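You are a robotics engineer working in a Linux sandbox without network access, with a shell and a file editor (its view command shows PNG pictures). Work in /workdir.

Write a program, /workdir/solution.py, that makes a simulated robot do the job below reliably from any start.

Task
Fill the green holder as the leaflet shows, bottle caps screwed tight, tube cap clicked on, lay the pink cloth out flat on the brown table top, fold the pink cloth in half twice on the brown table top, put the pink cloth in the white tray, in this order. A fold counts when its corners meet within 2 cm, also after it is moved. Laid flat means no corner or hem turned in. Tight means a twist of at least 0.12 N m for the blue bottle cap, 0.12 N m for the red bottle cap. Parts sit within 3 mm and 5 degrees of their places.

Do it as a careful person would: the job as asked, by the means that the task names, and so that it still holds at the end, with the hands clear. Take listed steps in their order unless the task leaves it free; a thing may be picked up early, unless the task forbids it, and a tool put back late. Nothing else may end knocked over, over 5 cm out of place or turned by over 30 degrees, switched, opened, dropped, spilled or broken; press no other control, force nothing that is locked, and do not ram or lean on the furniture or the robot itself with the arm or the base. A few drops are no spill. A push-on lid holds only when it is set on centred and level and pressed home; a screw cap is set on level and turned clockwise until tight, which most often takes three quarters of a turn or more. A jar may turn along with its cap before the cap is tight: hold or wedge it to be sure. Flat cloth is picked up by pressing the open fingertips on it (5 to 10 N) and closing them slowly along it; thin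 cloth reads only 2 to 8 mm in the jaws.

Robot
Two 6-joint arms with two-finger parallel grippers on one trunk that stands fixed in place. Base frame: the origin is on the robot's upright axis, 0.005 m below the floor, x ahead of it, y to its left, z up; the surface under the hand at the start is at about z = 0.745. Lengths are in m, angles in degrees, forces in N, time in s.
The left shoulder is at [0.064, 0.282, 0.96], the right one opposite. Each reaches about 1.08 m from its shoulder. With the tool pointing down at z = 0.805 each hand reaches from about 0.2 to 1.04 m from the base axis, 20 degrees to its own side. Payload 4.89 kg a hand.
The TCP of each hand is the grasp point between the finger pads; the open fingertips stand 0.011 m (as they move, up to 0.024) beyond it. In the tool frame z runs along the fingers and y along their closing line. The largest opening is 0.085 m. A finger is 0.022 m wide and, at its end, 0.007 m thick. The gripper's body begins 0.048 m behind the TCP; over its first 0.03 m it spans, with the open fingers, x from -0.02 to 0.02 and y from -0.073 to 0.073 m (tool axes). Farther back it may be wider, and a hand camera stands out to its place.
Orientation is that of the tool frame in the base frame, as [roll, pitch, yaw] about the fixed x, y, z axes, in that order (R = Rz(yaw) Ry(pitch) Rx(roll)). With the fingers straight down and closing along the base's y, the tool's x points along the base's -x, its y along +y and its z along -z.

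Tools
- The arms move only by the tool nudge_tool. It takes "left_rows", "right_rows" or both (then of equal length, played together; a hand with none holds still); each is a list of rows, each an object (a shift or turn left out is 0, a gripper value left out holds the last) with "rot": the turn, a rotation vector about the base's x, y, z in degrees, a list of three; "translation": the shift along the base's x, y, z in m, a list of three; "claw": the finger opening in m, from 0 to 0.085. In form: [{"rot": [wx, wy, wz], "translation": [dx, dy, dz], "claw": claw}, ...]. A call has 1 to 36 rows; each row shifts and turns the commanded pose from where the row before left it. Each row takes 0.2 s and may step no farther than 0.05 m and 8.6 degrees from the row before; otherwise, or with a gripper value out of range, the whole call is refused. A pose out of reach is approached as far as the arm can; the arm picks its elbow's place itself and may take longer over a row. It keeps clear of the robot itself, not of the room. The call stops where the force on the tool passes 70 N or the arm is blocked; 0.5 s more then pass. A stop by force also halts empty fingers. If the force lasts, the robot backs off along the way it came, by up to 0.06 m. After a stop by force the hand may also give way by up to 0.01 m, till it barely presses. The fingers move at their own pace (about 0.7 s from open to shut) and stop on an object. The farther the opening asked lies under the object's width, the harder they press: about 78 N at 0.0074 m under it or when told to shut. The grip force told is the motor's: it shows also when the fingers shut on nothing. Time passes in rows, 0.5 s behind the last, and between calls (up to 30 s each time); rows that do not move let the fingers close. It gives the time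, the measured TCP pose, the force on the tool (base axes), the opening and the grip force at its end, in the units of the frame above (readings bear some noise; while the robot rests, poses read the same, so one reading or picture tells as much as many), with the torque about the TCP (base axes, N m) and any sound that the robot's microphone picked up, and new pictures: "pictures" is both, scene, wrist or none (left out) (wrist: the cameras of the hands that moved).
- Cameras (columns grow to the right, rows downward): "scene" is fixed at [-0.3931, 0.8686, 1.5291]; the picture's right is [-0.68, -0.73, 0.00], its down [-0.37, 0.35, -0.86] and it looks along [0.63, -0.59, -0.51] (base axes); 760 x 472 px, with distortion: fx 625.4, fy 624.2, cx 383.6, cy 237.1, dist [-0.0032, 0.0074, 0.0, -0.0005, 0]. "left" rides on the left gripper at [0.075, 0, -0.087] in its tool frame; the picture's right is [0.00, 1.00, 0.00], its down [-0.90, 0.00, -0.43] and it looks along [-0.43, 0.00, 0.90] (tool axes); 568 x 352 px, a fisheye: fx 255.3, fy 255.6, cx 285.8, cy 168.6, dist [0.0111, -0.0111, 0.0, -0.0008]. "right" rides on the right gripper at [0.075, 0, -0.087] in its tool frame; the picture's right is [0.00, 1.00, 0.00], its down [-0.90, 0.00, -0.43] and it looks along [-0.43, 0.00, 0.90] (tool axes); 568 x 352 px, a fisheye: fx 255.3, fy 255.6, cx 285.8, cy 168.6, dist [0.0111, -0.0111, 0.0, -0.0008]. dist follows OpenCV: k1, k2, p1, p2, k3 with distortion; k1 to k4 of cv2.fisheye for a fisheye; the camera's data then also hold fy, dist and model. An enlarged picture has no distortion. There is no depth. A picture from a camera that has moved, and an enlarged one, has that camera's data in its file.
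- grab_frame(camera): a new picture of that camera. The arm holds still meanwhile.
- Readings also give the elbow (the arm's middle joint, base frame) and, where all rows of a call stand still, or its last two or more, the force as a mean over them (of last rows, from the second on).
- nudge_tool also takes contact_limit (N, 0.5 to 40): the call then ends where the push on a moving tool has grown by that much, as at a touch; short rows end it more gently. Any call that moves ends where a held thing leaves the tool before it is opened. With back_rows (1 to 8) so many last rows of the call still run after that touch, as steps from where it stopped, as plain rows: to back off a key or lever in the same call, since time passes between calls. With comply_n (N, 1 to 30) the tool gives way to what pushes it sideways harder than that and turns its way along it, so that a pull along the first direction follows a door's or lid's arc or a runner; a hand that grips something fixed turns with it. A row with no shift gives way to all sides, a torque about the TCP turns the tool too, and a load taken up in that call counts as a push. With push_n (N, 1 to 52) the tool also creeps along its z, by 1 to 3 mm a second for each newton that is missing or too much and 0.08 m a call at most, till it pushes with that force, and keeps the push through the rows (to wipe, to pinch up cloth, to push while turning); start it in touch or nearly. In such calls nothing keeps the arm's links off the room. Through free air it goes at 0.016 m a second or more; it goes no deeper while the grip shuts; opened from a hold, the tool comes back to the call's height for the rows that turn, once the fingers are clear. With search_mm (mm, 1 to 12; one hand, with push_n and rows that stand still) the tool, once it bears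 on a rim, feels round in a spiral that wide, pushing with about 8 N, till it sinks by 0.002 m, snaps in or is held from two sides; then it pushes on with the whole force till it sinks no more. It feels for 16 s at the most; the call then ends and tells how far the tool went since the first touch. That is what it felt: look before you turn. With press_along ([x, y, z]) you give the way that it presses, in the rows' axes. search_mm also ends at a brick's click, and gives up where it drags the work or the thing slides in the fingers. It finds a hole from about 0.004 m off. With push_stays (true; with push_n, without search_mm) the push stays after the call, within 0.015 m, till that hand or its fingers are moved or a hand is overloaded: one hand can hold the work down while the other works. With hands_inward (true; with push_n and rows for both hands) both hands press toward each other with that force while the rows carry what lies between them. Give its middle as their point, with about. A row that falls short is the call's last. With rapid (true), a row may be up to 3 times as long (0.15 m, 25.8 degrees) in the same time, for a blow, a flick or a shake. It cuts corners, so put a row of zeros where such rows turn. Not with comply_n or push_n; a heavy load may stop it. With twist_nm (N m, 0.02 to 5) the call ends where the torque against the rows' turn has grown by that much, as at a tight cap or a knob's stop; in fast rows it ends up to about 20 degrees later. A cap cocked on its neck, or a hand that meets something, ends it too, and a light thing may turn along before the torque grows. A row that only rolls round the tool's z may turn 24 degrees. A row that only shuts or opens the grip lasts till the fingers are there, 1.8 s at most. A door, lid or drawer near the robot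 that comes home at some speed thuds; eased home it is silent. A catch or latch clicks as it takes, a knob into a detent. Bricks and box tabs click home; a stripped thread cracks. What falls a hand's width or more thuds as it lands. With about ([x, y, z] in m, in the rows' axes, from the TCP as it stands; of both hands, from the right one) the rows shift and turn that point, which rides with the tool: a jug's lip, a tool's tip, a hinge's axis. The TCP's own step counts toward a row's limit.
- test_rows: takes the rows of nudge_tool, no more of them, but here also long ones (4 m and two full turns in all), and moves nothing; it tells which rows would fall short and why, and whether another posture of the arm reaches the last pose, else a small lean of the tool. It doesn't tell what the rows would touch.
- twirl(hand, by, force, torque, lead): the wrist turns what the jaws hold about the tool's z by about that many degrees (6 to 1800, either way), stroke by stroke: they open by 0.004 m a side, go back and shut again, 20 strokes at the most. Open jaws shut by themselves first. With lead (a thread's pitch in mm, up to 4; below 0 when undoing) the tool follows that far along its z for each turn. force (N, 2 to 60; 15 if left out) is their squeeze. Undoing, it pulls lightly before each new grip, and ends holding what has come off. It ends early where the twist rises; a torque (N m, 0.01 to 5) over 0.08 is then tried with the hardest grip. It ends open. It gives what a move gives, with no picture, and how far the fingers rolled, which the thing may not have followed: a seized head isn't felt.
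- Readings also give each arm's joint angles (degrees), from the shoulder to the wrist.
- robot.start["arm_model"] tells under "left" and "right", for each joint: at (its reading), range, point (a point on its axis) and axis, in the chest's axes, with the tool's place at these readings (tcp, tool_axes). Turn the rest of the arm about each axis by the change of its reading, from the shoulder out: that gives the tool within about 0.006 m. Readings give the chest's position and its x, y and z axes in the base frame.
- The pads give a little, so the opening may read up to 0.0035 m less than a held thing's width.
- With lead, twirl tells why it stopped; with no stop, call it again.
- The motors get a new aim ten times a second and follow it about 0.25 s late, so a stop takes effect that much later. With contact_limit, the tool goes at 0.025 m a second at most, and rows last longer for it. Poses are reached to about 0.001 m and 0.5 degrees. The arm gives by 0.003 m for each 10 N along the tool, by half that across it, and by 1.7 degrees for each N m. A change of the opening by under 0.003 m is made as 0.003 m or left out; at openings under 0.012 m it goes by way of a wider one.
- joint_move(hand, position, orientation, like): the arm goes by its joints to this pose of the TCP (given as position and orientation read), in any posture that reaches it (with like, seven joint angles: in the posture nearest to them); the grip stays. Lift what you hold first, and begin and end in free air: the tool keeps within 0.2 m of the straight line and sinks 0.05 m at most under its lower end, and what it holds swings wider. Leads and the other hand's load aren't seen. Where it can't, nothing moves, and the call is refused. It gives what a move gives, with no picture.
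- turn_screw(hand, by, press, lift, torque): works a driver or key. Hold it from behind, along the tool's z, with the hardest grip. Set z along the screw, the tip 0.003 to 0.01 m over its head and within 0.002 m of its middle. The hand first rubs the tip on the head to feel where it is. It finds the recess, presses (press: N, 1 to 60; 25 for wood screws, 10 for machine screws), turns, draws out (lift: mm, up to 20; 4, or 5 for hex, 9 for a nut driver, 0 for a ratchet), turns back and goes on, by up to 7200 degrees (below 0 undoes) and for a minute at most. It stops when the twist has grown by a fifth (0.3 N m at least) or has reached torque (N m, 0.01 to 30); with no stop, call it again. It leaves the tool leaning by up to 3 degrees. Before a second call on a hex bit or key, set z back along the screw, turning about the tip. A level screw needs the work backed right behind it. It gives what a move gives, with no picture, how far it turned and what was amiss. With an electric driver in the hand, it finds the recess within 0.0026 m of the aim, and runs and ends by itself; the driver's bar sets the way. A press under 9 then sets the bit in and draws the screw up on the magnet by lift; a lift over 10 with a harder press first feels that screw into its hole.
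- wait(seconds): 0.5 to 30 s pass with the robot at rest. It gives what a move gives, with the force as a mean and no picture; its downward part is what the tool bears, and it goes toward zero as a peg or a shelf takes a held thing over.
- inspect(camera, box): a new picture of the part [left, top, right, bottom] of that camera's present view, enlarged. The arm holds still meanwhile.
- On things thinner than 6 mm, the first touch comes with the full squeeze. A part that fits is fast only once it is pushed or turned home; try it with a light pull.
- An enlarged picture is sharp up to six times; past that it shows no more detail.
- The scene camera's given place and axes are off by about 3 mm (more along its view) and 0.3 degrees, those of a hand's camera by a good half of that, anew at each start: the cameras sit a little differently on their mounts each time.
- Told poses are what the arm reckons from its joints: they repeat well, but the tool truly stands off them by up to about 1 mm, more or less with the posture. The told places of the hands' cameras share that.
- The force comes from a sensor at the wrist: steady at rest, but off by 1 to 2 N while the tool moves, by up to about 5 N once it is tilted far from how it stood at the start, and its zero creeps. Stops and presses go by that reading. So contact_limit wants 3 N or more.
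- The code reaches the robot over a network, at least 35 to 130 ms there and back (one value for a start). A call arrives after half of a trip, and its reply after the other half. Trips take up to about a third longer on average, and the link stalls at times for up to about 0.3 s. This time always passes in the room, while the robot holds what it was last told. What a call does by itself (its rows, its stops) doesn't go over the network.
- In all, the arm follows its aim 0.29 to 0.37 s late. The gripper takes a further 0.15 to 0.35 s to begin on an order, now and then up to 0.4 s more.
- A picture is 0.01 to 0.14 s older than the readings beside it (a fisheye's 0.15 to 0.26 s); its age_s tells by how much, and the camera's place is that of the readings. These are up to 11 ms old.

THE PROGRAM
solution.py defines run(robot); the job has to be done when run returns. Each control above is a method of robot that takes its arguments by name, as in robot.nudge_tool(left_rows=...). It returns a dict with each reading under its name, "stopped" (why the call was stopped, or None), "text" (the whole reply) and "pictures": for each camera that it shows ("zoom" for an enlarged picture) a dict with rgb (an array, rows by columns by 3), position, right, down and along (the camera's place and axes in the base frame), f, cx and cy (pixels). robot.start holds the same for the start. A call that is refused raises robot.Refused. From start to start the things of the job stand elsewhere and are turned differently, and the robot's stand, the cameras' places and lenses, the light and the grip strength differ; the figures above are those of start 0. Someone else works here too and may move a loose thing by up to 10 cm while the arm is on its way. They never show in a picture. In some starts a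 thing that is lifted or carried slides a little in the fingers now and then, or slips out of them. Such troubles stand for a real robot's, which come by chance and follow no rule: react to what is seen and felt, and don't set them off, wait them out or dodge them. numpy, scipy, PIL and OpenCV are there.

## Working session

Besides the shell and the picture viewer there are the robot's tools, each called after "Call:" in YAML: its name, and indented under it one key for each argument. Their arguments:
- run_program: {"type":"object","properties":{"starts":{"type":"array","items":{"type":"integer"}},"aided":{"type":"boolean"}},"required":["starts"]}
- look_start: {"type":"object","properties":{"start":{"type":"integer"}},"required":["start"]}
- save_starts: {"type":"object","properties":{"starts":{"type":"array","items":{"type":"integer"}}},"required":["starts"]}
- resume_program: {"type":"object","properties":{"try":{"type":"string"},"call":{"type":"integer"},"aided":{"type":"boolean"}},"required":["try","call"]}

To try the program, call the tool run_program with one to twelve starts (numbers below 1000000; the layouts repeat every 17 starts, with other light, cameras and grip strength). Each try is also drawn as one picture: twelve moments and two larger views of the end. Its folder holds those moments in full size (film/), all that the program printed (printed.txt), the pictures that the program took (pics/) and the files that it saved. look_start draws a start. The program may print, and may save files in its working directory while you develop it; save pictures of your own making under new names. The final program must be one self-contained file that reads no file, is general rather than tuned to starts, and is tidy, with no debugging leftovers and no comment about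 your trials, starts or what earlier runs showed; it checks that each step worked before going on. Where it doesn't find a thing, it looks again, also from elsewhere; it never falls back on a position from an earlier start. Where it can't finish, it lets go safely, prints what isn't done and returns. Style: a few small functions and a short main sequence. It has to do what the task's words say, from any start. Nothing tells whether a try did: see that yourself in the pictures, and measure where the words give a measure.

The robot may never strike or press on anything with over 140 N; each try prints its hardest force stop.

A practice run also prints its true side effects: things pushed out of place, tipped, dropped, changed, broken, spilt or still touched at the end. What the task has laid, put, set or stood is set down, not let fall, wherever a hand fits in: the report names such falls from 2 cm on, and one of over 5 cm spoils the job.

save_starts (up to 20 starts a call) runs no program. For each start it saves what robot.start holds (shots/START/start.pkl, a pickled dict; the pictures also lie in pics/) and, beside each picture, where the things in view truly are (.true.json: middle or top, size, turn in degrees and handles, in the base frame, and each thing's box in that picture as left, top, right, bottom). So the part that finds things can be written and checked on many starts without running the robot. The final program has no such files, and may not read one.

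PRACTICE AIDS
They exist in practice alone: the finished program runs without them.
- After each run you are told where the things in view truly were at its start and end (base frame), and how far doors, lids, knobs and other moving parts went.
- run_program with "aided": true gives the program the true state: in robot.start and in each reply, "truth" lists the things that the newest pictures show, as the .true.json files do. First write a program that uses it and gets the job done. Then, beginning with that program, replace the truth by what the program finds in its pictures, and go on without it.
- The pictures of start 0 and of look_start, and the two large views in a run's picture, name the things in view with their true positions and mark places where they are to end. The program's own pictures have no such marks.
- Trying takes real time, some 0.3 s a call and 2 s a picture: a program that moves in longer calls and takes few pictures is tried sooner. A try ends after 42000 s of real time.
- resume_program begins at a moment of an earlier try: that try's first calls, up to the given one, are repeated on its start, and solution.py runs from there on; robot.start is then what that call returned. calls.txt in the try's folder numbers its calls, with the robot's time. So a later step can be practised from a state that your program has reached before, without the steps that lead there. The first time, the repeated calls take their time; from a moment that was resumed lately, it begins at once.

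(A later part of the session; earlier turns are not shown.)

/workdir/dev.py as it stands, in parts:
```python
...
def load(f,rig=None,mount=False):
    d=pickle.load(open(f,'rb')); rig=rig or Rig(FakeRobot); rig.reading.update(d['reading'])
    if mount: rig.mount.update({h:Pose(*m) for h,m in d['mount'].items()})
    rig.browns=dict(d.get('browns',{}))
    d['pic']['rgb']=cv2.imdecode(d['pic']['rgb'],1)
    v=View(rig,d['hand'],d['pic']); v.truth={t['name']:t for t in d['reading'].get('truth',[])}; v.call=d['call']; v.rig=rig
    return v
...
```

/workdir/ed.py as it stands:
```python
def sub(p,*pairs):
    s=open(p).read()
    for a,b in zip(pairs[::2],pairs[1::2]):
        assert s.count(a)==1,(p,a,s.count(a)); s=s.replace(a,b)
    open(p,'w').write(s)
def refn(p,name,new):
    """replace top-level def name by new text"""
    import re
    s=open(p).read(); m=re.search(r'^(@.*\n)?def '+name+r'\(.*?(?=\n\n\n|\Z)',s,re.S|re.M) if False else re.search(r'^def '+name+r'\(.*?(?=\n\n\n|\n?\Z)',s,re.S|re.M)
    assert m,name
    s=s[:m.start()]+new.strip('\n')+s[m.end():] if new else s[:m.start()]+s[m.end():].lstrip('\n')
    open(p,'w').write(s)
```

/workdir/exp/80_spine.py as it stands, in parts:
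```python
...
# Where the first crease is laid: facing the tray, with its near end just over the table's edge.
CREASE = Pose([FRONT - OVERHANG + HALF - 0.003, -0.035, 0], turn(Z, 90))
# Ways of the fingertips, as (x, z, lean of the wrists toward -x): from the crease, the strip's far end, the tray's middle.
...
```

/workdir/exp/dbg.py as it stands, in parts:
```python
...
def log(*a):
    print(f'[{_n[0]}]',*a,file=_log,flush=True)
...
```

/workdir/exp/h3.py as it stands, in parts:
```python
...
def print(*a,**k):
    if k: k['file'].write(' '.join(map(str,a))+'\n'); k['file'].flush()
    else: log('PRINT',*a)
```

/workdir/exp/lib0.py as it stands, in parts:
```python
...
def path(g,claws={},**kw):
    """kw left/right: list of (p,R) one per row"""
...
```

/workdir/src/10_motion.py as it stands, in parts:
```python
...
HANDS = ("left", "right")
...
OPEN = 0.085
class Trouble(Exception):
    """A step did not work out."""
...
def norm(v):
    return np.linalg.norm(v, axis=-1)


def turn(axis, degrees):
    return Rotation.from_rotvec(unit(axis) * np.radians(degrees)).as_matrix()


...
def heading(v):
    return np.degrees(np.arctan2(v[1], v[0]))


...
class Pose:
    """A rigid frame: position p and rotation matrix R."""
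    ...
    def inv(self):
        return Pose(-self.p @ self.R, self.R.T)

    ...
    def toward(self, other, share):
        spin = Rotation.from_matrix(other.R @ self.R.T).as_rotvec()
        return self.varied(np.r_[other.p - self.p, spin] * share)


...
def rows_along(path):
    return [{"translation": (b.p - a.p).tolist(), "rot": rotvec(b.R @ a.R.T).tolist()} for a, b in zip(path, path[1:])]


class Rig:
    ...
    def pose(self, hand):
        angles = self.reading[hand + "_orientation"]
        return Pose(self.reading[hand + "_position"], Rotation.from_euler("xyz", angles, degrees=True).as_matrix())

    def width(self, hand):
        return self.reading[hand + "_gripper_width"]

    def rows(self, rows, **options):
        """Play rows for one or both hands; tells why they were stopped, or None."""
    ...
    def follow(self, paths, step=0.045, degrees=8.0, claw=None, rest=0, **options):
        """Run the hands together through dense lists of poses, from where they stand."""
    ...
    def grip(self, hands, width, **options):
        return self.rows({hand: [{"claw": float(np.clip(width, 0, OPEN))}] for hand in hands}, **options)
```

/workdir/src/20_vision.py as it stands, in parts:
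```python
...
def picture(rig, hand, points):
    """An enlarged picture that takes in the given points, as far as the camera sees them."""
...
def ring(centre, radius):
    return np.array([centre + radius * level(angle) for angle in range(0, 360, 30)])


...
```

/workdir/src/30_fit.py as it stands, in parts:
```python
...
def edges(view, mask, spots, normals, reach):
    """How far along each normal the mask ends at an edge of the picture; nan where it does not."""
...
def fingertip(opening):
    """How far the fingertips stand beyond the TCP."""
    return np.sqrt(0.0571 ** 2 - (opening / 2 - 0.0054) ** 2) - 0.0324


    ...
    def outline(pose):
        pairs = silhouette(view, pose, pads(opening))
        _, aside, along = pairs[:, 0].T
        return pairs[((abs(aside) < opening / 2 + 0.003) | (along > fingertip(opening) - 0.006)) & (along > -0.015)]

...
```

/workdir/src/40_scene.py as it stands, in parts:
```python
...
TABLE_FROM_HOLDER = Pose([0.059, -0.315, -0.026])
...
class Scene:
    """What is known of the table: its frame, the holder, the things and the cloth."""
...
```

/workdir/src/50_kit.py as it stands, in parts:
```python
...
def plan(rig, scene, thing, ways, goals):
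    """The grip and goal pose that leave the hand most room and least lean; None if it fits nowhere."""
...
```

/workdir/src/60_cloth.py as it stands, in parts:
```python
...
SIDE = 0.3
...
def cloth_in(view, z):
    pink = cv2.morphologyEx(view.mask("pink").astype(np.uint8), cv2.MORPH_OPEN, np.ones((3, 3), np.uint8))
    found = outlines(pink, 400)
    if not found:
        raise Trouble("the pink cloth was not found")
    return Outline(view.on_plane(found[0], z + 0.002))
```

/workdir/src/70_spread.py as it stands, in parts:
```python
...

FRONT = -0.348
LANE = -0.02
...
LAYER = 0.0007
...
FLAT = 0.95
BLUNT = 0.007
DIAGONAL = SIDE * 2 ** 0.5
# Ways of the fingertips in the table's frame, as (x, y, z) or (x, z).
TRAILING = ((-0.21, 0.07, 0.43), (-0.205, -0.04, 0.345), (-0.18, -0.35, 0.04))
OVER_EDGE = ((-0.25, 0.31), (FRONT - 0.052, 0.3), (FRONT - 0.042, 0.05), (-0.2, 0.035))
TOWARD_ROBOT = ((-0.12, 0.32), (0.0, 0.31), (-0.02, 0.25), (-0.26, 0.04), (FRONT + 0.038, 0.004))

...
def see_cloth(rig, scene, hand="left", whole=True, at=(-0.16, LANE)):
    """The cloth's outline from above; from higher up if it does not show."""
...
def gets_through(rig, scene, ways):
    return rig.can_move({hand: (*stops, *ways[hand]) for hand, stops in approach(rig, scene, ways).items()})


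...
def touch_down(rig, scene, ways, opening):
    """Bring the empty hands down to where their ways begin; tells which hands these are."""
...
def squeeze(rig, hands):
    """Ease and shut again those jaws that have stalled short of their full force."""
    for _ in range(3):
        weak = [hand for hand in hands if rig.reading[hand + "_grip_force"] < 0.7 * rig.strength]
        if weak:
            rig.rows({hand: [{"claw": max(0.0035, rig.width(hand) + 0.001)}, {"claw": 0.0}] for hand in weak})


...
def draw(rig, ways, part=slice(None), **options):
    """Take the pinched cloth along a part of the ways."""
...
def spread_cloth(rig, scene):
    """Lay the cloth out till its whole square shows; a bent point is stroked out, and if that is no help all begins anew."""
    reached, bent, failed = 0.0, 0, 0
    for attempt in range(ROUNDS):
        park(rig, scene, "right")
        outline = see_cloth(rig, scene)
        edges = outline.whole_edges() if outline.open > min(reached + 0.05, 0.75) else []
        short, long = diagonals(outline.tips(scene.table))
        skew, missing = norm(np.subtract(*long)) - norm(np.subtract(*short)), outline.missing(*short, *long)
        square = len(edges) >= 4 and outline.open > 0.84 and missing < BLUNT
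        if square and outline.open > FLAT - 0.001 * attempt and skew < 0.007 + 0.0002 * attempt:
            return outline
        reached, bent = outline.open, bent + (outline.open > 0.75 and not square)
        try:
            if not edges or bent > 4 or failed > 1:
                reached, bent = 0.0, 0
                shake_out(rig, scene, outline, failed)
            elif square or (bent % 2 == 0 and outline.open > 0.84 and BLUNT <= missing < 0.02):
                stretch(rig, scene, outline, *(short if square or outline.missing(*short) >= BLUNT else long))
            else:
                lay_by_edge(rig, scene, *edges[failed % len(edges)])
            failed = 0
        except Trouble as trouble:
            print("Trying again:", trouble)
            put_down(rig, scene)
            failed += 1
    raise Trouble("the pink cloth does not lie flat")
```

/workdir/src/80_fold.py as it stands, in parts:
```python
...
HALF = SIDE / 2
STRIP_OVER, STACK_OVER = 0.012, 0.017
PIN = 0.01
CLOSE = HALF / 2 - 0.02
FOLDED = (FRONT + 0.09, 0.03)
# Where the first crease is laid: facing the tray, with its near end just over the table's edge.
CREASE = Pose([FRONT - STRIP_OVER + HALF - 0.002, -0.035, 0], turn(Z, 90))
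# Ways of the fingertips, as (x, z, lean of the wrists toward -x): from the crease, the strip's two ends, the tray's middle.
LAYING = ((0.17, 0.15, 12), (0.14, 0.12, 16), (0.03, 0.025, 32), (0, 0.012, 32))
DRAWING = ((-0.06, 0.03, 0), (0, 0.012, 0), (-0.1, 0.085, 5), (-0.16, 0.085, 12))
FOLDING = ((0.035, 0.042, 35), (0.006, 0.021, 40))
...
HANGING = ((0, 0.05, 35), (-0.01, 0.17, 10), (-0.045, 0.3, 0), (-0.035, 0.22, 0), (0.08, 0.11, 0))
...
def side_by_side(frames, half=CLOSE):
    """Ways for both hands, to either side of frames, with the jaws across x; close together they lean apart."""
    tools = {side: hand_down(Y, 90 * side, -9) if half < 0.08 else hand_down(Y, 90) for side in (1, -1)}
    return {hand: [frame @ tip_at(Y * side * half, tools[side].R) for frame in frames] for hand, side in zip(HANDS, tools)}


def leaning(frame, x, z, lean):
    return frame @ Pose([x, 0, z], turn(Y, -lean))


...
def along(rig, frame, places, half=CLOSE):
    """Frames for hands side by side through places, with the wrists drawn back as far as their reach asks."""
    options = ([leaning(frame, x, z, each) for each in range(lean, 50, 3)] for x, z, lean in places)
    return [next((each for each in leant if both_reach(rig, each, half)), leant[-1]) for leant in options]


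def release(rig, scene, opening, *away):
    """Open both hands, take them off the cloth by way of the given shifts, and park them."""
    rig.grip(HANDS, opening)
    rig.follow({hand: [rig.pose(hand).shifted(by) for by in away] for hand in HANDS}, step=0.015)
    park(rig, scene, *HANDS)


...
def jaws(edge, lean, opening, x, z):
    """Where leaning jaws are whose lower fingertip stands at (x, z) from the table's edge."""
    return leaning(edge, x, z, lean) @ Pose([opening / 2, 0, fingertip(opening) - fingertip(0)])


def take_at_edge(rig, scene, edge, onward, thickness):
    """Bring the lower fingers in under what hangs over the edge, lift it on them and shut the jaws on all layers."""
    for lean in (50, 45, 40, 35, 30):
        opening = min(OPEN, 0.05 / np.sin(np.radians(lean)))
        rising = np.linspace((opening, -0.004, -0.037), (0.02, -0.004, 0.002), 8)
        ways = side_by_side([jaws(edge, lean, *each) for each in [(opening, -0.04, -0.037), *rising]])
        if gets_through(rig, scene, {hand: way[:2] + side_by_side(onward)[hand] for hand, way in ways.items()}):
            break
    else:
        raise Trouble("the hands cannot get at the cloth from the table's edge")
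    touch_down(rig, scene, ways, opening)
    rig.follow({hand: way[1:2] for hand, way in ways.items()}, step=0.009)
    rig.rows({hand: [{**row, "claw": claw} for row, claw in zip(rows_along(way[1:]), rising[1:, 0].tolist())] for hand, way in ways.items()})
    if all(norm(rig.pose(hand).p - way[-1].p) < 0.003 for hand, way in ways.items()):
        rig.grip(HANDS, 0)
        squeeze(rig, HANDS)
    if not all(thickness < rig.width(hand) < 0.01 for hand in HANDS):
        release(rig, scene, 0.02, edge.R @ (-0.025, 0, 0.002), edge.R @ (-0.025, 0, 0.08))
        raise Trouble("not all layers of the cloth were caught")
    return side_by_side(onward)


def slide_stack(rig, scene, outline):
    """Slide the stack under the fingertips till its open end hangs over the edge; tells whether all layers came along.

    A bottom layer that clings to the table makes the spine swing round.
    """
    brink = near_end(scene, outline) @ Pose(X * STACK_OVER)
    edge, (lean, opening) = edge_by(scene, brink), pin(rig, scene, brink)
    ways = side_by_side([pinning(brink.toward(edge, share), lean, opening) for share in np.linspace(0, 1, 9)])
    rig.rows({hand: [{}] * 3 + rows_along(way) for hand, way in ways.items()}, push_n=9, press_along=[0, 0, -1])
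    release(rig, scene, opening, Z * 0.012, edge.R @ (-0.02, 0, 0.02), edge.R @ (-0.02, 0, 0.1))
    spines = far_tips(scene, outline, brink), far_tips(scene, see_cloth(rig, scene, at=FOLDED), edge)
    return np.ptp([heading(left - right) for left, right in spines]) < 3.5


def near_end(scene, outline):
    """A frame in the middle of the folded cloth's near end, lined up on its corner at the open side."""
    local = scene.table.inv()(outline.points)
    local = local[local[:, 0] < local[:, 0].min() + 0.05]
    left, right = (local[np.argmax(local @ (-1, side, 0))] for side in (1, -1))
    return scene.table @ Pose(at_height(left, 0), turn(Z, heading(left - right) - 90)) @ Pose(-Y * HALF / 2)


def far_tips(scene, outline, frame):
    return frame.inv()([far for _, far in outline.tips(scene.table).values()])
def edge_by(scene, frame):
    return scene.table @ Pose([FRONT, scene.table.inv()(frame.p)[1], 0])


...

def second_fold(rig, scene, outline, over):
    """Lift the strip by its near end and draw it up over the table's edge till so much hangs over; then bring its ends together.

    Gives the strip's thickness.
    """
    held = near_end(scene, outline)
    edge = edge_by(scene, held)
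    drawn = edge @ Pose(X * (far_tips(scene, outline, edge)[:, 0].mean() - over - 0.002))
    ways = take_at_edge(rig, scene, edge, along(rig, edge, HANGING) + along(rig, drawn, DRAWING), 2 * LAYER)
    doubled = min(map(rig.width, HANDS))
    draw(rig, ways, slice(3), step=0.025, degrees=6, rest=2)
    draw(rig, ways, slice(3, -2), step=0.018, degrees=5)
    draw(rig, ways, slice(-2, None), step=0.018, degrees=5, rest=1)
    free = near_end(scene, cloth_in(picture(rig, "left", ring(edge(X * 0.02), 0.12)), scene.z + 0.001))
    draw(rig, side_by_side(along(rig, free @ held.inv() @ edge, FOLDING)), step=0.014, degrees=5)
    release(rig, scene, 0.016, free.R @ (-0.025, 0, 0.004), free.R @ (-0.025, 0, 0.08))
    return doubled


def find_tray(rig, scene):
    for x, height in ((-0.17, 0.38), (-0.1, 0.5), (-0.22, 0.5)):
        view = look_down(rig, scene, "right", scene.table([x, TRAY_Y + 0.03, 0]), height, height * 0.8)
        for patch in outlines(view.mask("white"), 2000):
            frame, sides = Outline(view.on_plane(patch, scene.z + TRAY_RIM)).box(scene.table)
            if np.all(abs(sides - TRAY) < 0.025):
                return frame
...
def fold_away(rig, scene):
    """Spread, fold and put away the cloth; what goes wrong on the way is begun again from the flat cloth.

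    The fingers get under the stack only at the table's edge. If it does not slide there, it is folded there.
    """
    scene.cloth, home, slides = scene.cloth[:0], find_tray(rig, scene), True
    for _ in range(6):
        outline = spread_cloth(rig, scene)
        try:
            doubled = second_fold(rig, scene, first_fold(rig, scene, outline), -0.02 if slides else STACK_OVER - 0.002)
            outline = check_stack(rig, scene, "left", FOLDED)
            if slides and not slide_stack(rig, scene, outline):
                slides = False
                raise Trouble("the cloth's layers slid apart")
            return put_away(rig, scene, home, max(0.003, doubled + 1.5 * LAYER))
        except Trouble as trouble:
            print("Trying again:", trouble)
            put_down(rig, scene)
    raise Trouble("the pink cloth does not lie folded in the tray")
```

```bash
cd /workdir && grep -n "FRONT" src/*.py | cut -c1-170; python3 - <<'E'
from ed import *
P='src/80_fold.py'
sub('src/70_spread.py','FRONT = -0.348','FRONT = -0.35','(FRONT - 0.052, 0.3), (FRONT - 0.042, 0.05)','(FRONT - 0.05, 0.3), (FRONT - 0.04, 0.05)','FRONT + 0.038','FRONT + 0.04',
'''        if square and outline.open > FLAT - 0.001 * attempt and skew < 0.007 + 0.0002 * attempt:
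            return outline
''','''        if square and outline.open > FLAT - 0.001 * attempt and skew < 0.007 + 0.0002 * attempt:
            square = all(norm(a.p - b.p) > SIDE - HEM for a, b in edges[:4])
            if square:
                return outline
''','BLUNT = 0.007\n','BLUNT = 0.007\nHEM = 0.008\n')
sub(P,'STRIP_OVER, STACK_OVER = 0.012, 0.017\nPIN = 0.01\n','OVER = 0.015\n','FRONT - STRIP_OVER','FRONT - OVER')
refn(P,'pinning','')
refn(P,'pin','')
refn(P,'jaws','''def jaws(frame, lean, opening, x, z, finger=-1):
    """Where leaning jaws are whose lower (-1) or upper (1) fingertip stands at (x, z) in a frame."""
    return leaning(frame, x, z, lean) @ Pose([-finger * opening / 2, 0, fingertip(opening) - fingertip(0)])


def come_to_edge(rig, scene, plan, onward=()):
    """Lower the hands to where a plan begins, with the most lean that the arms allow; gives its ways and openings."""
    for lean in (50, 45, 40, 35, 30):
        frames, openings = plan(lean)
        if openings[0] <= OPEN and gets_through(rig, scene, side_by_side([*frames[:2], frames[-1], *onward])):
            touch_down(rig, scene, side_by_side(frames), openings[0])
            return side_by_side(frames), openings
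    raise Trouble("the hands cannot get at the cloth from the table's edge")
''')
refn(P,'take_at_edge','''def take_at_edge(rig, scene, edge, onward, thickness):
    """Bring the lower fingers in under what hangs over the edge, lift it on them and shut the jaws on all layers."""
    def scooping(lean):
        wide = min(OPEN, 0.05 / np.sin(np.radians(lean)))
        places = np.r_[[(wide, -0.038, -0.035)], np.linspace((wide, -0.006, -0.035), (0.02, -0.003, 0.002), 8)]
        return [jaws(edge, lean, *place) for place in places], places[:, 0].tolist()

    ways, openings = come_to_edge(rig, scene, scooping, onward)
    rig.follow({hand: way[1:2] for hand, way in ways.items()}, step=0.009)
    rig.rows({hand: [{**row, "claw": claw} for row, claw in zip(rows_along(way[1:]), openings[2:])] for hand, way in ways.items()})
    if all(norm(rig.pose(hand).p - way[-1].p) < 0.004 for hand, way in ways.items()):
        rig.grip(HANDS, 0)
        squeeze(rig, HANDS)
    if not all(thickness < rig.width(hand) < thickness + 0.003 for hand in HANDS):
        release(rig, scene, 0.02, edge.R @ (-0.025, 0, 0.002), edge.R @ (-0.025, 0, 0.08))
        raise Trouble("the cloth's layers were not caught cleanly")
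    return side_by_side(onward)
''')
refn(P,'slide_stack','''def slide_stack(rig, scene, outline):
    """Slide the stack under the upper fingertips till its open end hangs over the edge; tells whether all of it came along."""
    brink = near_end(scene, outline) @ Pose(X * OVER)
    edge = edge_by(scene, brink)

    def sliding(lean):
        opening = float((edge.inv()(brink.p)[0] + 0.02) / np.cos(np.radians(lean)))
        return [jaws(brink.toward(edge, share), lean, opening, 0.012, 0.004, 1) for share in np.linspace(0, 1, 9)], [opening]

    ways, (opening,) = come_to_edge(rig, scene, sliding)
    rig.rows({hand: [{}] * 3 + rows_along(way) for hand, way in ways.items()}, push_n=9, press_along=[0, 0, -1])
    release(rig, scene, opening, Z * 0.012, edge.R @ (-0.02, 0, 0.02), edge.R @ (-0.02, 0, 0.1))
    expected = KDTree((edge @ brink.inv())(outline.points))
    return expected.query(see_cloth(rig, scene, at=FOLDED).points)[0].mean() < 0.0018
''')
refn(P,'near_end','''def near_end(scene, outline):
    """A frame in the middle of the folded cloth's near end, lined up on its corner at the open side."""
    local = scene.table.inv()(outline.points)[:, :2]
    corners = []
    for outward in np.array([(-1, 1), (-1, -1)]):
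        around = local[norm(local - local[np.argmax(local @ (outward * (3, 1)))]) < 0.03]
        corners.append(np.max(around * outward, axis=0) * outward)
    return scene.table @ Pose([*corners[0], 0], turn(Z, heading(corners[0] - corners[1]) - 90)) @ Pose(-Y * HALF / 2)
''')
refn(P,'far_tips','')
refn(P,'second_fold','''def second_fold(rig, scene, outline, over):
    """Lift the strip by its near end and draw it up over the table's edge till so much hangs over; then bring its ends together.

    Gives the strip's thickness.
    """
    held = near_end(scene, outline)
    edge = edge_by(scene, held)
    drawn = edge @ Pose(X * (edge.inv()(held.p)[0] + SIDE - over - 0.011))
    ways = take_at_edge(rig, scene, edge, along(rig, edge, HANGING) + along(rig, drawn, DRAWING), 2 * LAYER)
    doubled = min(map(rig.width, HANDS))
    draw(rig, ways, slice(2), step=0.025, degrees=6)
    for _ in range(3):
        draw(rig, ways, slice(2, 3), step=0.025, degrees=6, rest=2)
        draw(rig, ways, slice(3, len(HANGING)), step=0.018, degrees=5)
        draw(rig, side_by_side(along(rig, drawn, DRAWING)), step=0.018, degrees=5)
        draw(rig, side_by_side(along(rig, drawn, RETURNING)), step=0.018, degrees=5, rest=1)
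        free = near_end(scene, cloth_in(picture(rig, "left", ring(edge(X * 0.02), 0.12)), scene.z + 0.001))
        miss = edge.inv()(free.p)[0] + over
        if abs(miss) < 0.004:
            break
        drawn = drawn @ Pose(-X * miss)
    draw(rig, side_by_side(along(rig, free @ held.inv() @ edge, FOLDING)), step=0.014, degrees=5)
    release(rig, scene, 0.016, free.R @ (-0.025, 0, 0.004), free.R @ (-0.025, 0, 0.08))
    return doubled
''')
sub(P,'DRAWING = ((-0.06, 0.03, 0), (0, 0.012, 0), (-0.1, 0.085, 5), (-0.16, 0.085, 12))','DRAWING = ((-0.06, 0.03, 0), (0, 0.012, 0))\nRETURNING = ((-0.1, 0.085, 5), (-0.16, 0.085, 12))','-0.02 if slides else STACK_OVER - 0.002','-OVER if slides else OVER')
import re
s=open(P).read(); s=re.sub(r'\n{4,}','\n\n\n',s); open(P,'w').write(s)
E
cat > /tmp/t.py <<'E'
import sys; sys.path.insert(0,'.')
from dev import *
import re
for d in sorted(glob.glob('runs/096*')):
    L=open(d+'/log.txt').read(); m=re.search(r'TABLE (\[.*?\]) (\S+)',L); T=Pose(eval(m[1]),turn(Z,float(m[2]))); sc=Scene(T@TABLE_FROM_HOLDER.inv()); done=set()
    for l in L.split('\n'):
        m=re.search(r'OUTLINE v (\d+)',l); k=int(m[1]) if m else locals().get('k')
        m=re.search(r'NEAREND (.*)',l)
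        if m and k not in done:
            done.add(k); o=cloth_in(load(f'{d}/view{k:03d}.pkl',mount=True),sc.z); f=T.inv()@near_end(sc,o); n=(f([[0,HALF/2,0],[0,-HALF/2,0]])[:,:2]*1000).round()
            if abs(n-eval(m[1])).max()>3: print(d[5:],k,m[1],(n-eval(m[1])).tolist())
E
python3 /tmp/t.py
```

```text
src/70_spread.py:5:FRONT = -0.348
src/70_spread.py:16:OVER_EDGE = ((-0.25, 0.31), (FRONT - 0.052, 0.3), (FRONT - 0.042, 0.05), (-0.2, 0.035))
src/70_spread.py:17:TOWARD_ROBOT = ((-0.12, 0.32), (0.0, 0.31), (-0.02, 0.25), (-0.26, 0.04), (FRONT + 0.038, 0.004))
src/70_spread.py:205:    for corner in sorted(corners, key=lambda corner: scene.table.inv()(at_corner(corner)[0])[0] < FRONT + 0.015):
src/80_fold.py:9:FOLDED = (FRONT + 0.09, 0.03)
src/80_fold.py:11:CREASE = Pose([FRONT - STRIP_OVER + HALF - 0.002, -0.035, 0], turn(Z, 90))
src/80_fold.py:146:    return scene.table @ Pose([FRONT, scene.table.inv()(frame.p)[1], 0])
096_start136 38 [[-324.0, 87.0], [-327.0, -63.0]] [[-3.0, 7.0], [-3.0, 7.0]]
096_start136 39 [[-319.0, 94.0], [-316.0, -56.0]] [[-5.0, 2.0], [-10.0, 2.0]]
096_start136 44 [[-370.0, 87.0], [-365.0, -63.0]] [[-2.0, 10.0], [-4.0, 10.0]]
096_start136 56 [[-312.0, 96.0], [-317.0, -54.0]] [[-4.0, 0.0], [-2.0, 0.0]]
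096_start136 57 [[-314.0, 93.0], [-309.0, -56.0]] [[-1.0, 4.0], [-5.0, 3.0]]
096_start145 40 [[-364.0, 100.0], [-358.0, -50.0]] [[-1.0, 1.0], [-4.0, 1.0]]
096_start145 41 [[-323.0, 102.0], [-325.0, -48.0]] [[-3.0, 9.0], [-3.0, 9.0]]
096_start145 42 [[-320.0, 105.0], [-319.0, -45.0]] [[-4.0, 6.0], [-8.0, 6.0]]
096_start145 65 [[-364.0, 94.0], [-361.0, -56.0]] [[-1.0, 6.0], [-5.0, 6.0]]
096_start145 67 [[-367.0, 85.0], [-362.0, -65.0]] [[-2.0, 4.0], [-6.0, 4.0]]
096_start149 46 [[-315.0, 105.0], [-325.0, -44.0]] [[-10.0, 1.0], [-4.0, 0.0]]
096_start149 47 [[-320.0, 103.0], [-325.0, -47.0]] [[-2.0, 7.0], [-2.0, 7.0]]
096_start149 59 [[-364.0, 92.0], [-358.0, -57.0]] [[0.0, 5.0], [-3.0, 4.0]]
096_start149 60 [[-351.0, 96.0], [-355.0, -54.0]] [[-6.0, 4.0], [-4.0, 4.0]]
096_start149 61 [[-349.0, 96.0], [-354.0, -54.0]] [[-4.0, 3.0], [-2.0, 3.0]]
096_start149 65 [[-349.0, 96.0], [-354.0, -54.0]] [[-4.0, 3.0], [-2.0, 3.0]]
096_start150 43 [[-366.0, 98.0], [-359.0, -52.0]] [[-1.0, 2.0], [-6.0, 2.0]]
096_start150 44 [[-316.0, 93.0], [-318.0, -57.0]] [[-8.0, 1.0], [-3.0, 1.0]]
096_start150 45 [[-319.0, 93.0], [-313.0, -57.0]] [[-3.0, 1.0], [-5.0, 1.0]]
096_start150 57 [[-360.0, 88.0], [-356.0, -62.0]] [[-1.0, 8.0], [-4.0, 8.0]]
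096_start150 58 [[-364.0, 86.0], [-354.0, -64.0]] [[-1.0, 11.0], [-3.0, 11.0]]
096_start150 62 [[-364.0, 86.0], [-354.0, -64.0]] [[-1.0, 11.0], [-3.0, 11.0]]
096_start152 37 [[-365.0, 97.0], [-359.0, -53.0]] [[-2.0, 4.0], [-4.0, 4.0]]
096_start152 38 [[-326.0, 85.0], [-317.0, -64.0]] [[-1.0, 11.0], [-2.0, 10.0]]
096_start152 39 [[-326.0, 87.0], [-313.0, -63.0]] [[-4.0, 8.0], [-9.0, 9.0]]
096_start152 51 [[-361.0, 97.0], [-357.0, -53.0]] [[-2.0, 3.0], [-5.0, 3.0]]
096_start152 52 [[-368.0, 87.0], [-363.0, -63.0]] [[-2.0, 8.0], [-2.0, 8.0]]
096_start152 53 [[-371.0, 84.0], [-359.0, -66.0]] [[0.0, 12.0], [-10.0, 12.0]]
096_start152 57 [[-370.0, 84.0], [-358.0, -66.0]] [[0.0, 11.0], [-11.0, 11.0]]
096_start152 59 [[-223.0, -250.0], [-208.0, -399.0]] [[-1.0, 9.0], [-15.0, 8.0]]
096_start153 48 [[-316.0, 101.0], [-325.0, -49.0]] [[-8.0, 3.0], [-1.0, 3.0]]
096_start153 49 [[-316.0, 105.0], [-324.0, -45.0]] [[-6.0, 1.0], [-1.0, 1.0]]
096_start153 54 [[-362.0, 104.0], [-355.0, -46.0]] [[-6.0, 1.0], [-10.0, 1.0]]
096_start154 62 [[-326.0, 71.0], [-318.0, -79.0]] [[-15.0, 1.0], [-6.0, 2.0]]
096_start154 63 [[-325.0, 73.0], [-322.0, -77.0]] [[-16.0, 2.0], [-5.0, 2.0]]
096_start154 74 [[-361.0, 95.0], [-358.0, -55.0]] [[-1.0, 4.0], [-2.0, 4.0]]
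096_start154 75 [[-314.0, 105.0], [-323.0, -45.0]] [[-5.0, 0.0], [-1.0, 0.0]]
096_start154 83 [[-236.0, -248.0], [-224.0, -398.0]] [[-1.0, 4.0], [-3.0, 5.0]]
096_start155 37 [[-360.0, 96.0], [-358.0, -54.0]] [[-1.0, 6.0], [-2.0, 6.0]]
096_start155 38 [[-321.0, 89.0], [-314.0, -61.0]] [[-2.0, 9.0], [-4.0, 9.0]]
096_start155 39 [[-320.0, 92.0], [-311.0, -57.0]] [[-1.0, 5.0], [-4.0, 4.0]]
096_start155 52 [[-306.0, 115.0], [-323.0, -34.0]] [[-15.0, -7.0], [-2.0, -8.0]]
096_start155 53 [[-299.0, 123.0], [-319.0, -26.0]] [[-19.0, -14.0], [-2.0, -15.0]]
096_start156 38 [[-322.0, 92.0], [-317.0, -58.0]] [[-2.0, 1.0], [-5.0, 1.0]]
096_start156 43 [[-369.0, 89.0], [-365.0, -61.0]] [[-2.0, 4.0], [-2.0, 4.0]]
096_start157 45 [[-360.0, 94.0], [-363.0, -56.0]] [[-4.0, 5.0], [-1.0, 5.0]]
096_start157 46 [[-319.0, 97.0], [-322.0, -53.0]] [[-4.0, 1.0], [-3.0, 1.0]]
096_start157 47 [[-319.0, 96.0], [-322.0, -54.0]] [[-3.0, 5.0], [-2.0, 5.0]]
096_start159 41 [[-359.0, 97.0], [-356.0, -53.0]] [[-1.0, 0.0], [-4.0, 0.0]]
096_start159 42 [[-317.0, 97.0], [-320.0, -53.0]] [[-6.0, 0.0], [-2.0, 0.0]]
096_start159 48 [[-364.0, 98.0], [-364.0, -52.0]] [[-2.0, 0.0], [-4.0, 0.0]]
096_start159 50 [[-250.0, -252.0], [-235.0, -401.0]] [[-2.0, 5.0], [-11.0, 4.0]]
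```

```bash
cd /workdir && sed -i 's/np.argmax(local @ (outward \* (3, 1)))/np.argmax(local @ outward)/; s/^OVER = 0.015/OVER = 0.016/; s/FRONT - OVER + HALF - 0.002/FRONT - OVER + HALF/' src/80_fold.py && cat src/50_kit.py
```

```text
# ---------------------------------------------------------------- filling the holder

HAND = "left"
CAPS = {"blue cap": "cleaner bottle", "red cap": "anti-static bottle", "tube cap": "tube"}
SCREW_CAPS = ("blue cap", "red cap")
LEAFLET_ORDER = ("cleaner bottle", "anti-static bottle", "blue cap", "red cap", "brush", "tube", "tube cap", "block", "blower")
CAP_SEAT = 0.062
PITCH = 3.0
TIGHT = 0.2
OVERHEAD = 0.135
SURVEY = ((-0.17, 0.4), (-0.17, 0.12), (-0.33, 0.15), (-0.33, 0.42), (-0.2, 0.58), (-0.03, 0.5), (-0.03, 0.2), (-0.1, -0.05))


@dataclass
class Grip:
    """A way to take a thing: the tool in the thing's frame, the width held and the opening to come with."""
    tool: Pose
    width: float
    opening: float


def travel(rig, scene, goal, held=None, **options):
    """Up, across and down: the empty hand over everything, a held thing no higher than the way asks."""
    arm, start = rig.arm[HAND], rig.pose(HAND)
    points = hand_points(round(max(rig.width(HAND), options.get("claw", 0)), 2))
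    if held:
        points = np.r_[points, (start.inv() @ held.pose)(held.points)]
    for height in scene.z + np.arange(0.04 if held else OVERHEAD, 0.2, 0.015):
        up, over = (pose.shifted(Z * max(0, height - pose(points)[:, 2].min())) for pose in (start, goal))
        way = [arm.between(up, over, share) for share in np.linspace(0, 1, 21)]
        way = [pose.shifted(Z * max(0, height - pose(points)[:, 2].min())) for pose in way]
        if not held or min(scene.clearance(np.r_[pose(points), arm.wrist_points(pose)], held) for pose in way) > 0.01:
            break
    stopped = rig.follow({HAND: way + [goal]}, step=0.035 if held else 0.045, rest=2, **options)
    if held:
        held.pose = rig.pose(HAND) @ start.inv() @ held.pose
    if stopped:
        raise Trouble("the hand was stopped on its way: " + stopped)


def look_at(rig, scene, target, radius, height):
    travel(rig, scene, viewpoint(rig.arm[HAND], target, height), claw=OPEN)
    return picture(rig, HAND, ring(target, radius))


def feel(rig, scene, point, sides):
    """Touch down on a point with the closed fingertips; tells how much higher than that they met something."""
    poses = [hand_down(point + Z * (fingertip(0) + 0.027), heading(scene.holder.R[:, 0]) + side) for side in sides]
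    arm, now = rig.arm[HAND], rig.pose(HAND)
    travel(rig, scene, min(poses, key=lambda pose: abs(arm.roll(pose) - arm.roll(now))), claw=0)
    rig.shift(HAND, -Z * 0.035, step=0.002, contact_limit=4)
    return rig.pose(HAND).p[2] - fingertip(0) - point[2]


def glimpse_holder(rig):
    height = rig.pose(HAND).p[2] + 0.12
    for spot in ([0.68, 0.27], [0.78, 0.15], [0.6, 0.4], [0.6, 0.05], [0.8, 0.4]):
        target = np.r_[spot, 0.77]
        rig.move(HAND, viewpoint(rig.arm[HAND], target, height - target[2]), rest=2)
        holder = find_holder(picture(rig, HAND, ring(target, 0.3)), target[2])
        if holder:
            return holder
    raise Trouble("the green holder was not found")


def find_scene(rig):
    """Measure the holder, and with it the table, by sight and touch; the touch also sets the camera's depth right."""
    scene = Scene(glimpse_holder(rig))
    rig.arm["right"].table = scene.table
    park(rig, scene, "right")
    for spot in ((-0.27, 0.3), (-0.27, 0.1), (-0.2, 0.42)):
        look_at(rig, scene, scene.table([*spot, 0]), 0.1, 0.3)
        if calibrate(rig, HAND):
            break
    view = look_at(rig, scene, scene.holder.p, 0.15, 0.22)
    holder, share = fit_holder(view, scene.holder, (0.005, 0.005, 0.01, 0, 0, 2))
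    rise = feel(rig, Scene(holder), holder([-0.018, 0.003, 0]), (180,))
    if share < 0.5 or not -0.007 < rise < 0.01:
        raise Trouble("the green holder is not where it seemed to be")
    toward = view.tool(Z * fingertip(view.opening)) - view.camera.p
    rig.mount[HAND] = view.told.inv() @ view.camera.shifted(toward * rise / toward[2])
    rig.shift(HAND, Z * 0.12)
    return Scene(fit_holder(view, holder.shifted(Z * rise), (0.005, 0.005, 0, 0, 0, 1))[0])


def survey(rig, scene):
    """Look over the table from one place after another."""
    for spot in SURVEY:
        view = look_at(rig, scene, scene.table([*spot, 0]), 0.21, 0.36)
        scene.update(view)
        yield view


def see_close(rig, scene, thing):
    """See a thing and its neighbours from straight above; tells whether that bears out its place."""
    for _ in range(3):
        if not thing.pose:
            break
        middle, axis = thing.middle, thing.pose.R[:, 2]
        view = look_at(rig, scene, at_height(middle, scene.z), 0.14, 0.26)
        scene.update(view)
        if thing.trust < 0.6 or thing.shows(view, thing.pose, view.mask("pink") > thing.mask(view)) > 0.15:
            thing.pose, thing.trust = None, 0.0
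        elif norm(thing.middle - middle) < 0.03:
            if thing.name in CAPS and (thing.hollow(view) if thing.upright else thing.pose.R[:, 2] @ axis < -0.5):
                thing.pose = thing.pose @ Pose(Z * thing.height, turn(X, 180))
            return True
    return False


def seek_askew(rig, scene, thing, spot):
    """Look from two sides at a spot where a thing's colours show; gives its pose there and how well that fits."""
    views = [look_at(rig, scene, at_height(spot, scene.z) + scene.table.R @ (-0.02, y, 0), 0.14, 0.28) for y in (-0.06, 0.06)]
    hulls = [[hull for hull in scene.strays(view, thing) if norm(view.on_plane(middle_of(hull), spot[2])[0] - spot) < 0.05]
             for view in views]
    return thing.askew(views, [found[0] for found in hulls]) if all(hulls) else (None, 0.0)


def uncover(rig, scene, spot):
    """Lift the cloth's hem off a spot and lay it back on the heap."""
    cloth, scene.cloth = scene.cloth, scene.cloth[:0]
    inward = unit(at_height(cloth.mean(axis=0) - spot, 0))
    hem = at_height(min(cloth, key=lambda point: norm(point - spot - inward * 0.045)), scene.z + 0.002)
    points = [hem + inward * by + Z * up for by, up in ((0, 0), (0, 0.06), (0.08, 0.06), (0.1, 0.035))]
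    options = (courses(rig, scene, [{HAND: (point, heading(inward) + spin)} for point in points]) for spin in (0, 45, 135, 90))
    ways = next(filter(None, options), None)
    pinch(rig, scene, ways, {HAND: inward})
    draw(rig, ways, slice(1, None), step=0.015)
    rig.grip([HAND], PINCH)


def seek(rig, scene, thing, views):
    """Find a thing that does not rest on the bare table: it lies on its neck or on something else, or under the cloth."""
    if thing.name in CAPS:
        neck = goals_of(scene, thing)[0].shifted(Z * 0.004)
        view = look_at(rig, scene, neck.p, 0.1, 0.22)
        if thing.shows(view, neck, thing.mask(view)) > 0.75:
            thing.pose, thing.trust = neck, 0.0
            return
    strays = sorted(((hull, view) for view in views for hull in scene.strays(view, thing)), key=lambda s: -cv2.contourArea(s[0]))
    spots = [view.on_plane(middle_of(hull), scene.z + 0.02)[0] for hull, view in strays]
    spots = [spot for n, spot in enumerate(spots) if all(norm(spot - other) > 0.04 for other in spots[:n])][:3]
    by_cloth = lambda spot: norm(scene.cloth - spot).min(initial=1) < 0.025
    for spot in spots:
        pose, overlap = seek_askew(rig, scene, thing, spot)
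        if overlap > (0.8 if by_cloth(spot) else 0.62):
            thing.pose, thing.trust = pose, 0.0
            return
    if len(scene.cloth):
        uncover(rig, scene, next(filter(by_cloth, spots), scene.cloth[np.argmax(scene.cloth[:, 1])]))
    raise Trouble(f"the {thing.name} was not found")


def locate(rig, scene, thing):
    """Make sure where a thing is: where it was seen last, or else anywhere on the table."""
    views, looks = [], survey(rig, scene)
    while not see_close(rig, scene, thing):
        if len(views) == len(SURVEY):
            return seek(rig, scene, thing, views)
        views.append(next(looks))


def grips(thing, holds, depth):
    """Ways to take a thing where it is, with level jaws across its axis and the fingertips off its support."""
    axis, support = thing.pose.R[:, 2], thing.pose(thing.corners)[:, 2].min()
    if abs(axis[2]) > 0.7:
        closings = [thing.pose.R @ level(spin) for spin in range(0, 360, 15 if thing.round else 90)]
    else:
        closings = [side * np.cross(axis, Z) for side in (1, -1)]
    heights, *sizes = np.array(thing.bodies[0]).T[:3] / 1000
    for closing, hold, lean in itertools.product(closings, holds, (0, 15, -15, 30, -30, 45, -45, 60)):
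        closing, half = unit(at_height(closing, 0)), np.array([np.interp(hold, heights, size) for size in sizes])
        shares = X[:2] if thing.round else abs(closing @ thing.pose.R)[:2]
        width = 2 * half[shares.argmax()]
        tool = hand_down(thing.pose(Z * hold), heading(closing) + 90, lean)
        tool = tool.shifted(tool.R[:, 2] * (depth - fingertip(width)))
        tool = tool.shifted(Z * max(0, support + 0.002 - tool(np.concatenate(pads(round(width, 3))))[:, 2].min()))
        for room in (0.018, 0.01):
            yield Grip(thing.pose.inv() @ tool, width, 2 * thing.half @ shares + room)


def backed_off(tool, thing):
    """The tool drawn back along its z till the fingertips are clear of the thing's top."""
    local = (tool.inv() @ thing.pose)(thing.corners)
    between = local[abs(local[:, 0]) < 0.025, 2].min(initial=0.01)
    return tool.shifted(tool.R[:, 2] * (between - 0.034))


def room_for(rig, scene, thing, tool, opening):
    """The clearance of hand and wrist at a pose and on their way there; negative if it is out of reach."""
    arm, way = rig.arm[HAND], [tool.shifted(-tool.R[:, 2] * back) for back in (0, 0.025, 0.05)]
    points = lambda pose: np.r_[pose(hand_points(round(opening, 3))), arm.wrist_points(pose)]
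    if not all(map(arm.reaches, way + [way[-1].shifted(Z * 0.04)])) or points(tool)[:, 2].min() < scene.z + 0.001:
        return -1.0
    return min(scene.clearance(points(pose), thing) for pose in way)


def plan(rig, scene, thing, ways, goals):
    """The grip and goal pose that leave the hand most room and least lean; None if it fits nowhere."""
    rated = {}

    def rate(tool, opening):
        key = (*tool.p.round(3), *tool.R.round(2).ravel(), round(opening, 3))
        if key not in rated:
            room = room_for(rig, scene, thing, tool, opening)
            lean = np.degrees(np.arccos(np.clip(-tool.R[2, 2], -1, 1)))
            rated[key] = (min(room, 0.008) - lean * 1e-4 - lean ** 2 * 4e-6 - abs(rig.arm[HAND].roll(tool)) * 1e-5
                          if room > 0.001 else -np.inf)
        return rated[key]

    options = [(rate(thing.pose @ grip.tool, grip.opening) + (grip.opening - 1.6 * grip.width) / 3, grip)
               for grip in ways if any(goal.R[2] @ grip.tool.R[:, 2] < -0.2 for goal in goals)]
    best, chosen = -np.inf, None
    for taking, grip in sorted(options, key=lambda option: -option[0]):
        for goal in goals if taking + 0.008 > best else ():
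            score = taking + rate(goal @ grip.tool, grip.width + 0.008)
            if score > best:
                best, chosen = score, (grip, goal)
    return chosen


def near_view(rig, *clouds):
    points = np.concatenate(clouds)
    return picture(rig, HAND, points + unit(points - points.mean(axis=0)) * 0.012)


def pick(rig, scene, thing, grip):
    """Hover, check that the thing is still there, and take it."""
    travel(rig, scene, backed_off(thing.pose @ grip.tool, thing), claw=grip.opening)
    view = near_view(rig, thing.pose(thing.corners))
    pose, share = thing.fit(view, thing.pose, (0.002, 0.002, 0, 0, 0, 2), scene.covered(view, scene.known(but=thing)))
    if share < 0.4 and thing.shows(view, thing.pose, view.mask("brown")) > 0.25:
        raise Trouble(f"the {thing.name} is no longer where it was")
    thing.pose = pose = pose if share >= 0.4 and view.camera.R[2, 2] < -0.65 else thing.pose
    rig.follow({HAND: [backed_off(pose @ grip.tool, thing)]})
    if rig.follow({HAND: [pose @ grip.tool]}, step=0.005, contact_limit=5):
        raise Trouble(f"the fingers met something at the {thing.name}")
    rig.grip([HAND], grip.width - thing.give)
    if not holding(rig, thing, grip):
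        raise Trouble(f"the {thing.name} is not in the jaws")
    tool = rig.pose(HAND)
    thing.pose = pose.shifted(tool.R[:, 1] * ((tool.p - pose(Z * thing.hold)) @ tool.R[:, 1]))


def holding(rig, thing, grip):
    return abs(rig.width(HAND) - grip.width) < thing.give + 0.0005 and rig.reading[HAND + "_grip_force"] > 4


def move_held(rig, thing, *stops, **options):
    """Bring a held thing straight through poses, and keep track of it."""
    held = rig.pose(HAND).inv() @ thing.pose
    way = [a.toward(b, share) for a, b in zip((thing.pose,) + stops, stops) for share in (0.25, 0.5, 0.75, 1)]
    stopped = rig.follow({HAND: [pose @ held.inv() for pose in way]}, **options)
    thing.pose = rig.pose(HAND) @ held
    return stopped


def carry(rig, scene, thing, goal):
    travel(rig, scene, goal @ thing.pose.inv() @ rig.pose(HAND), thing)


def let_go(rig, thing, grip):
    rig.grip([HAND], grip.width + 0.008)
    rig.follow({HAND: [backed_off(rig.pose(HAND), thing)]}, step=0.012, rest=2)


def set_down(rig, scene, thing, grip, place):
    carry(rig, scene, thing, place.shifted(Z * 0.02))
    move_held(rig, thing, place.shifted(-Z * 0.005), step=0.003, contact_limit=4)
    let_go(rig, thing, grip)
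    thing.pose = place


def goals_of(scene, thing):
    """The poses in which a thing is home: a box either way round, a round thing turned any way."""
    if thing.name in CAPS:
        home = Pose(scene.things[CAPS[thing.name]].pose(Z * CAP_SEAT), scene.holder.R)
    else:
        home = scene.holder @ Pose([0, POCKETS[thing.name][0] / 1000, -POCKET_DEPTH], turn(Z, -90))
    spins = range(0, 360, 15 if thing.round else 180)
    return [home @ Pose(R=turn(Z, spin)) for spin in spins]


def free_spot(scene, thing):
    """The roomiest spot of the table near a thing."""
    spots = [scene.table([x, y, 0]) for x in np.arange(-0.26, -0.13, 0.02) for y in np.arange(0.1, 0.52, 0.02)]
    room = lambda spot: scene.clearance(np.array([spot + Z * 0.01]), thing)
    return max(spots, key=lambda spot: min(room(spot), 0.08) - 0.05 * norm(spot - thing.pose.p))


def plan_aside(rig, scene, thing):
    """A grip and a place at a free spot: upright if that can be done and the thing stands well, else lying crosswise."""
    holds, spot = np.linspace(0.15, 0.85, 4) * thing.bodies[0][-1][0] / 1000, free_spot(scene, thing)
    upright = [Pose(spot, turn(Z, yaw)) for yaw in range(0, 360, 30) if thing.height < 8 * thing.half[0]]
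    lying = [thing.resting(turn(Z, yaw) @ turn(X, 90) @ turn(Z, spin)).shifted(spot)
             for yaw in (0, 180) for spin in range(0, 360, 15 if thing.round else 90)]
    options = (plan(rig, scene, thing, grips(thing, holds, depth), goals) for goals in (upright, lying) for depth in (0.01, 0.004))
    return next(filter(None, options), None)


def drag_free(rig, scene, thing):
    """Set the shut fingertips on a thing that has no room for a grip, and draw it away from its neighbours."""
    spot, points = free_spot(scene, thing), thing.pose(thing.points)
    gain = lambda way: sum(scene.clearance(points + way * by, thing) for by in (0.015, 0.04)) - 0.3 * norm(thing.middle + way * 0.04 - spot)
    way = max((scene.table.R @ level(angle) for angle in range(0, 360, 45)), key=gain)
    top = at_height(thing.middle, thing.pose(thing.coloured)[:, 2].max())
    for back, lean, side in itertools.product((0.006, 0.003, 0, -0.003), (0, 15, -15, 30, -30, 45, -45), (90, 270, 0, 180)):
        tool = hand_down(top - way * back, heading(way) + side, lean)
        tool = tool.shifted(-tool.R @ (-0.009 * np.sign(lean), 0, fingertip(0)))
        if room_for(rig, scene, thing, tool, 0) > 0.001:
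            travel(rig, scene, tool.shifted(Z * 0.02), claw=0)
            rig.shift(HAND, -Z * 0.025, step=0.003, contact_limit=3)
            rig.shift(HAND, way * 0.04, step=0.002, push_n=3, press_along=[0, 0, -1])
            return


def line_up(rig, scene, thing, goal):
    """Hold the thing over its pocket, and correct the goal by the holder as the hand sees it from there."""
    carry(rig, scene, thing, goal.shifted(Z * (POCKET_DEPTH + 0.011)))
    view = near_view(rig, thing.pose(thing.corners), ring(at_height(goal.p, scene.holder.p[2]), 0.05))
    seen, share = fit_holder(view, scene.holder, (0.002, 0.002, 0, 0, 0, 0), scene.covered(view, scene.known()))
    return goal.shifted(seen.p - scene.holder.p) if share > 0.4 and view.tool.R[2, 2] < -0.8 else goal


def corner_first(rig, scene, thing, goal):
    """Dip the foot's corner into the pocket, bring it up against the walls and stand the thing up there."""
    lead, mouth = scene.holder.R @ unit([-1, -1, 0]), goal.shifted(Z * POCKET_DEPTH)
    tipped = lambda aside, up, degrees: mouth.varied(np.r_[lead * aside + Z * up, np.cross(Z, lead) * np.radians(degrees)])
    move_held(rig, thing, tipped(-0.003, 0.011, 7), step=0.004, degrees=2)
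    if move_held(rig, thing, tipped(-0.003, -0.0005, 7), step=0.0015, contact_limit=4):
        mouth = mouth.shifted(Z * (thing.pose.p[2] - mouth.p[2] + 0.001))
    move_held(rig, thing, tipped(0.0015, -0.0005, 7), tipped(0.0015, -0.0025, 0), tipped(0, -0.004, 0), step=0.0015, degrees=1)


def lower_home(rig, thing, goal, slack):
    """Lower a held thing till it sits; feel for the opening if it lands on the rim."""
    move_held(rig, thing, goal.shifted(-Z * 0.003), step=0.002, contact_limit=6)
    if thing.pose.p[2] > goal.p[2] + slack:
        held = rig.pose(HAND).inv() @ thing.pose
        rig.rows({HAND: [{}] * 3}, push_n=10, search_mm=4, press_along=[0, 0, -1])
        thing.pose = rig.pose(HAND) @ held
    if thing.pose.p[2] > goal.p[2] + slack:
        raise Trouble(f"the {thing.name} does not go in")


def fasten(rig, scene, thing, grip):
    """Screw tight or click on what needs it, and let go; tells whether that worked and the top is at its height."""
    done = True
    if thing.name in SCREW_CAPS:
        done = "torque" in str(rig.call("twirl", hand=HAND, by=1200, force=15, torque=TIGHT, lead=PITCH)["stopped"])
    let_go(rig, thing, grip)
    rise = feel(rig, scene, thing.pose(Z * thing.height), (90, 270))
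    if thing.name == "tube cap" and abs(rise) < 0.005:
        rig.rows({HAND: [{}] * 12}, push_n=52, press_along=[0, 0, -1])
        rig.shift(HAND, Z * 0.06, step=0.02)
        return "snap" in rig.heard
    return done and abs(rise) < 0.003


def take_again(rig, scene, thing, grip, hold):
    """Take a badly seated thing where it was let go; a screw cap is undone first."""
    travel(rig, scene, backed_off(hold, thing).shifted(Z * 0.02), claw=grip.opening)
    rig.follow({HAND: [hold]}, step=0.004, contact_limit=5)
    if thing.name in SCREW_CAPS:
        rig.call("twirl", hand=HAND, by=-1000, force=15, lead=-PITCH)
    rig.grip([HAND], grip.width - thing.give)
    thing.pose = rig.pose(HAND) @ grip.tool.inv()


def seat(rig, scene, thing, grip, goal):
    """Set a held thing in its pocket or on its neck, and make it fast."""
    if thing.name in CAPS:
        carry(rig, scene, thing, goal.shifted(Z * (scene.things[CAPS[thing.name]].height - CAP_SEAT + 0.008)))
    else:
        goal = line_up(rig, scene, thing, goal)
        corner_first(rig, scene, thing, goal)
    rig.heard = ""
    lower_home(rig, thing, goal, 0.012)
    if not holding(rig, thing, grip):
        raise Trouble(f"the {thing.name} has left the jaws")
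    thing.pose, hold = goal, rig.pose(HAND)
    thing.home = fasten(rig, scene, thing, grip)
    if not thing.home:
        take_again(rig, scene, thing, grip, hold)
        raise Trouble(f"the {thing.name} did not sit right")


def install(rig, scene, thing):
    """Take a thing from the table and seat it; where no grip allows that, move it to a free spot instead."""
    locate(rig, scene, thing)
    ways = [grip for grip in grips(thing, [thing.hold], 0.01) if thing.name not in CAPS or grip.tool.R[2, 2] < -0.999]
    direct = thing.trust > 0 and plan(rig, scene, thing, ways, goals_of(scene, thing))
    grip, goal = direct or plan_aside(rig, scene, thing) or (None, None)
    if not grip:
        drag_free(rig, scene, thing)
        raise Trouble(f"the hand has no room to take the {thing.name}")
    pick(rig, scene, thing, grip)
    origin = thing.pose
    try:
        (seat if direct else set_down)(rig, scene, thing, grip, goal)
    except Trouble:
        if holding(rig, thing, grip):
            set_down(rig, scene, thing, grip, origin)
        raise


def fill_holder(rig, scene):
    for number, _ in enumerate(survey(rig, scene)):
        if number > 0 and len(scene.known()) == len(scene.things):
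            break
    for name in LEAFLET_ORDER:
        thing = scene.things[name]
        for _ in range(12):
            try:
                install(rig, scene, thing)
            except Trouble as trouble:
                print("Trying again:", trouble)
                rig.shift(HAND, Z * 0.04, claw=rig.width(HAND) + 0.006)
            if thing.home:
                break
        else:
            raise Trouble(f"the {name} is not in its place")
```

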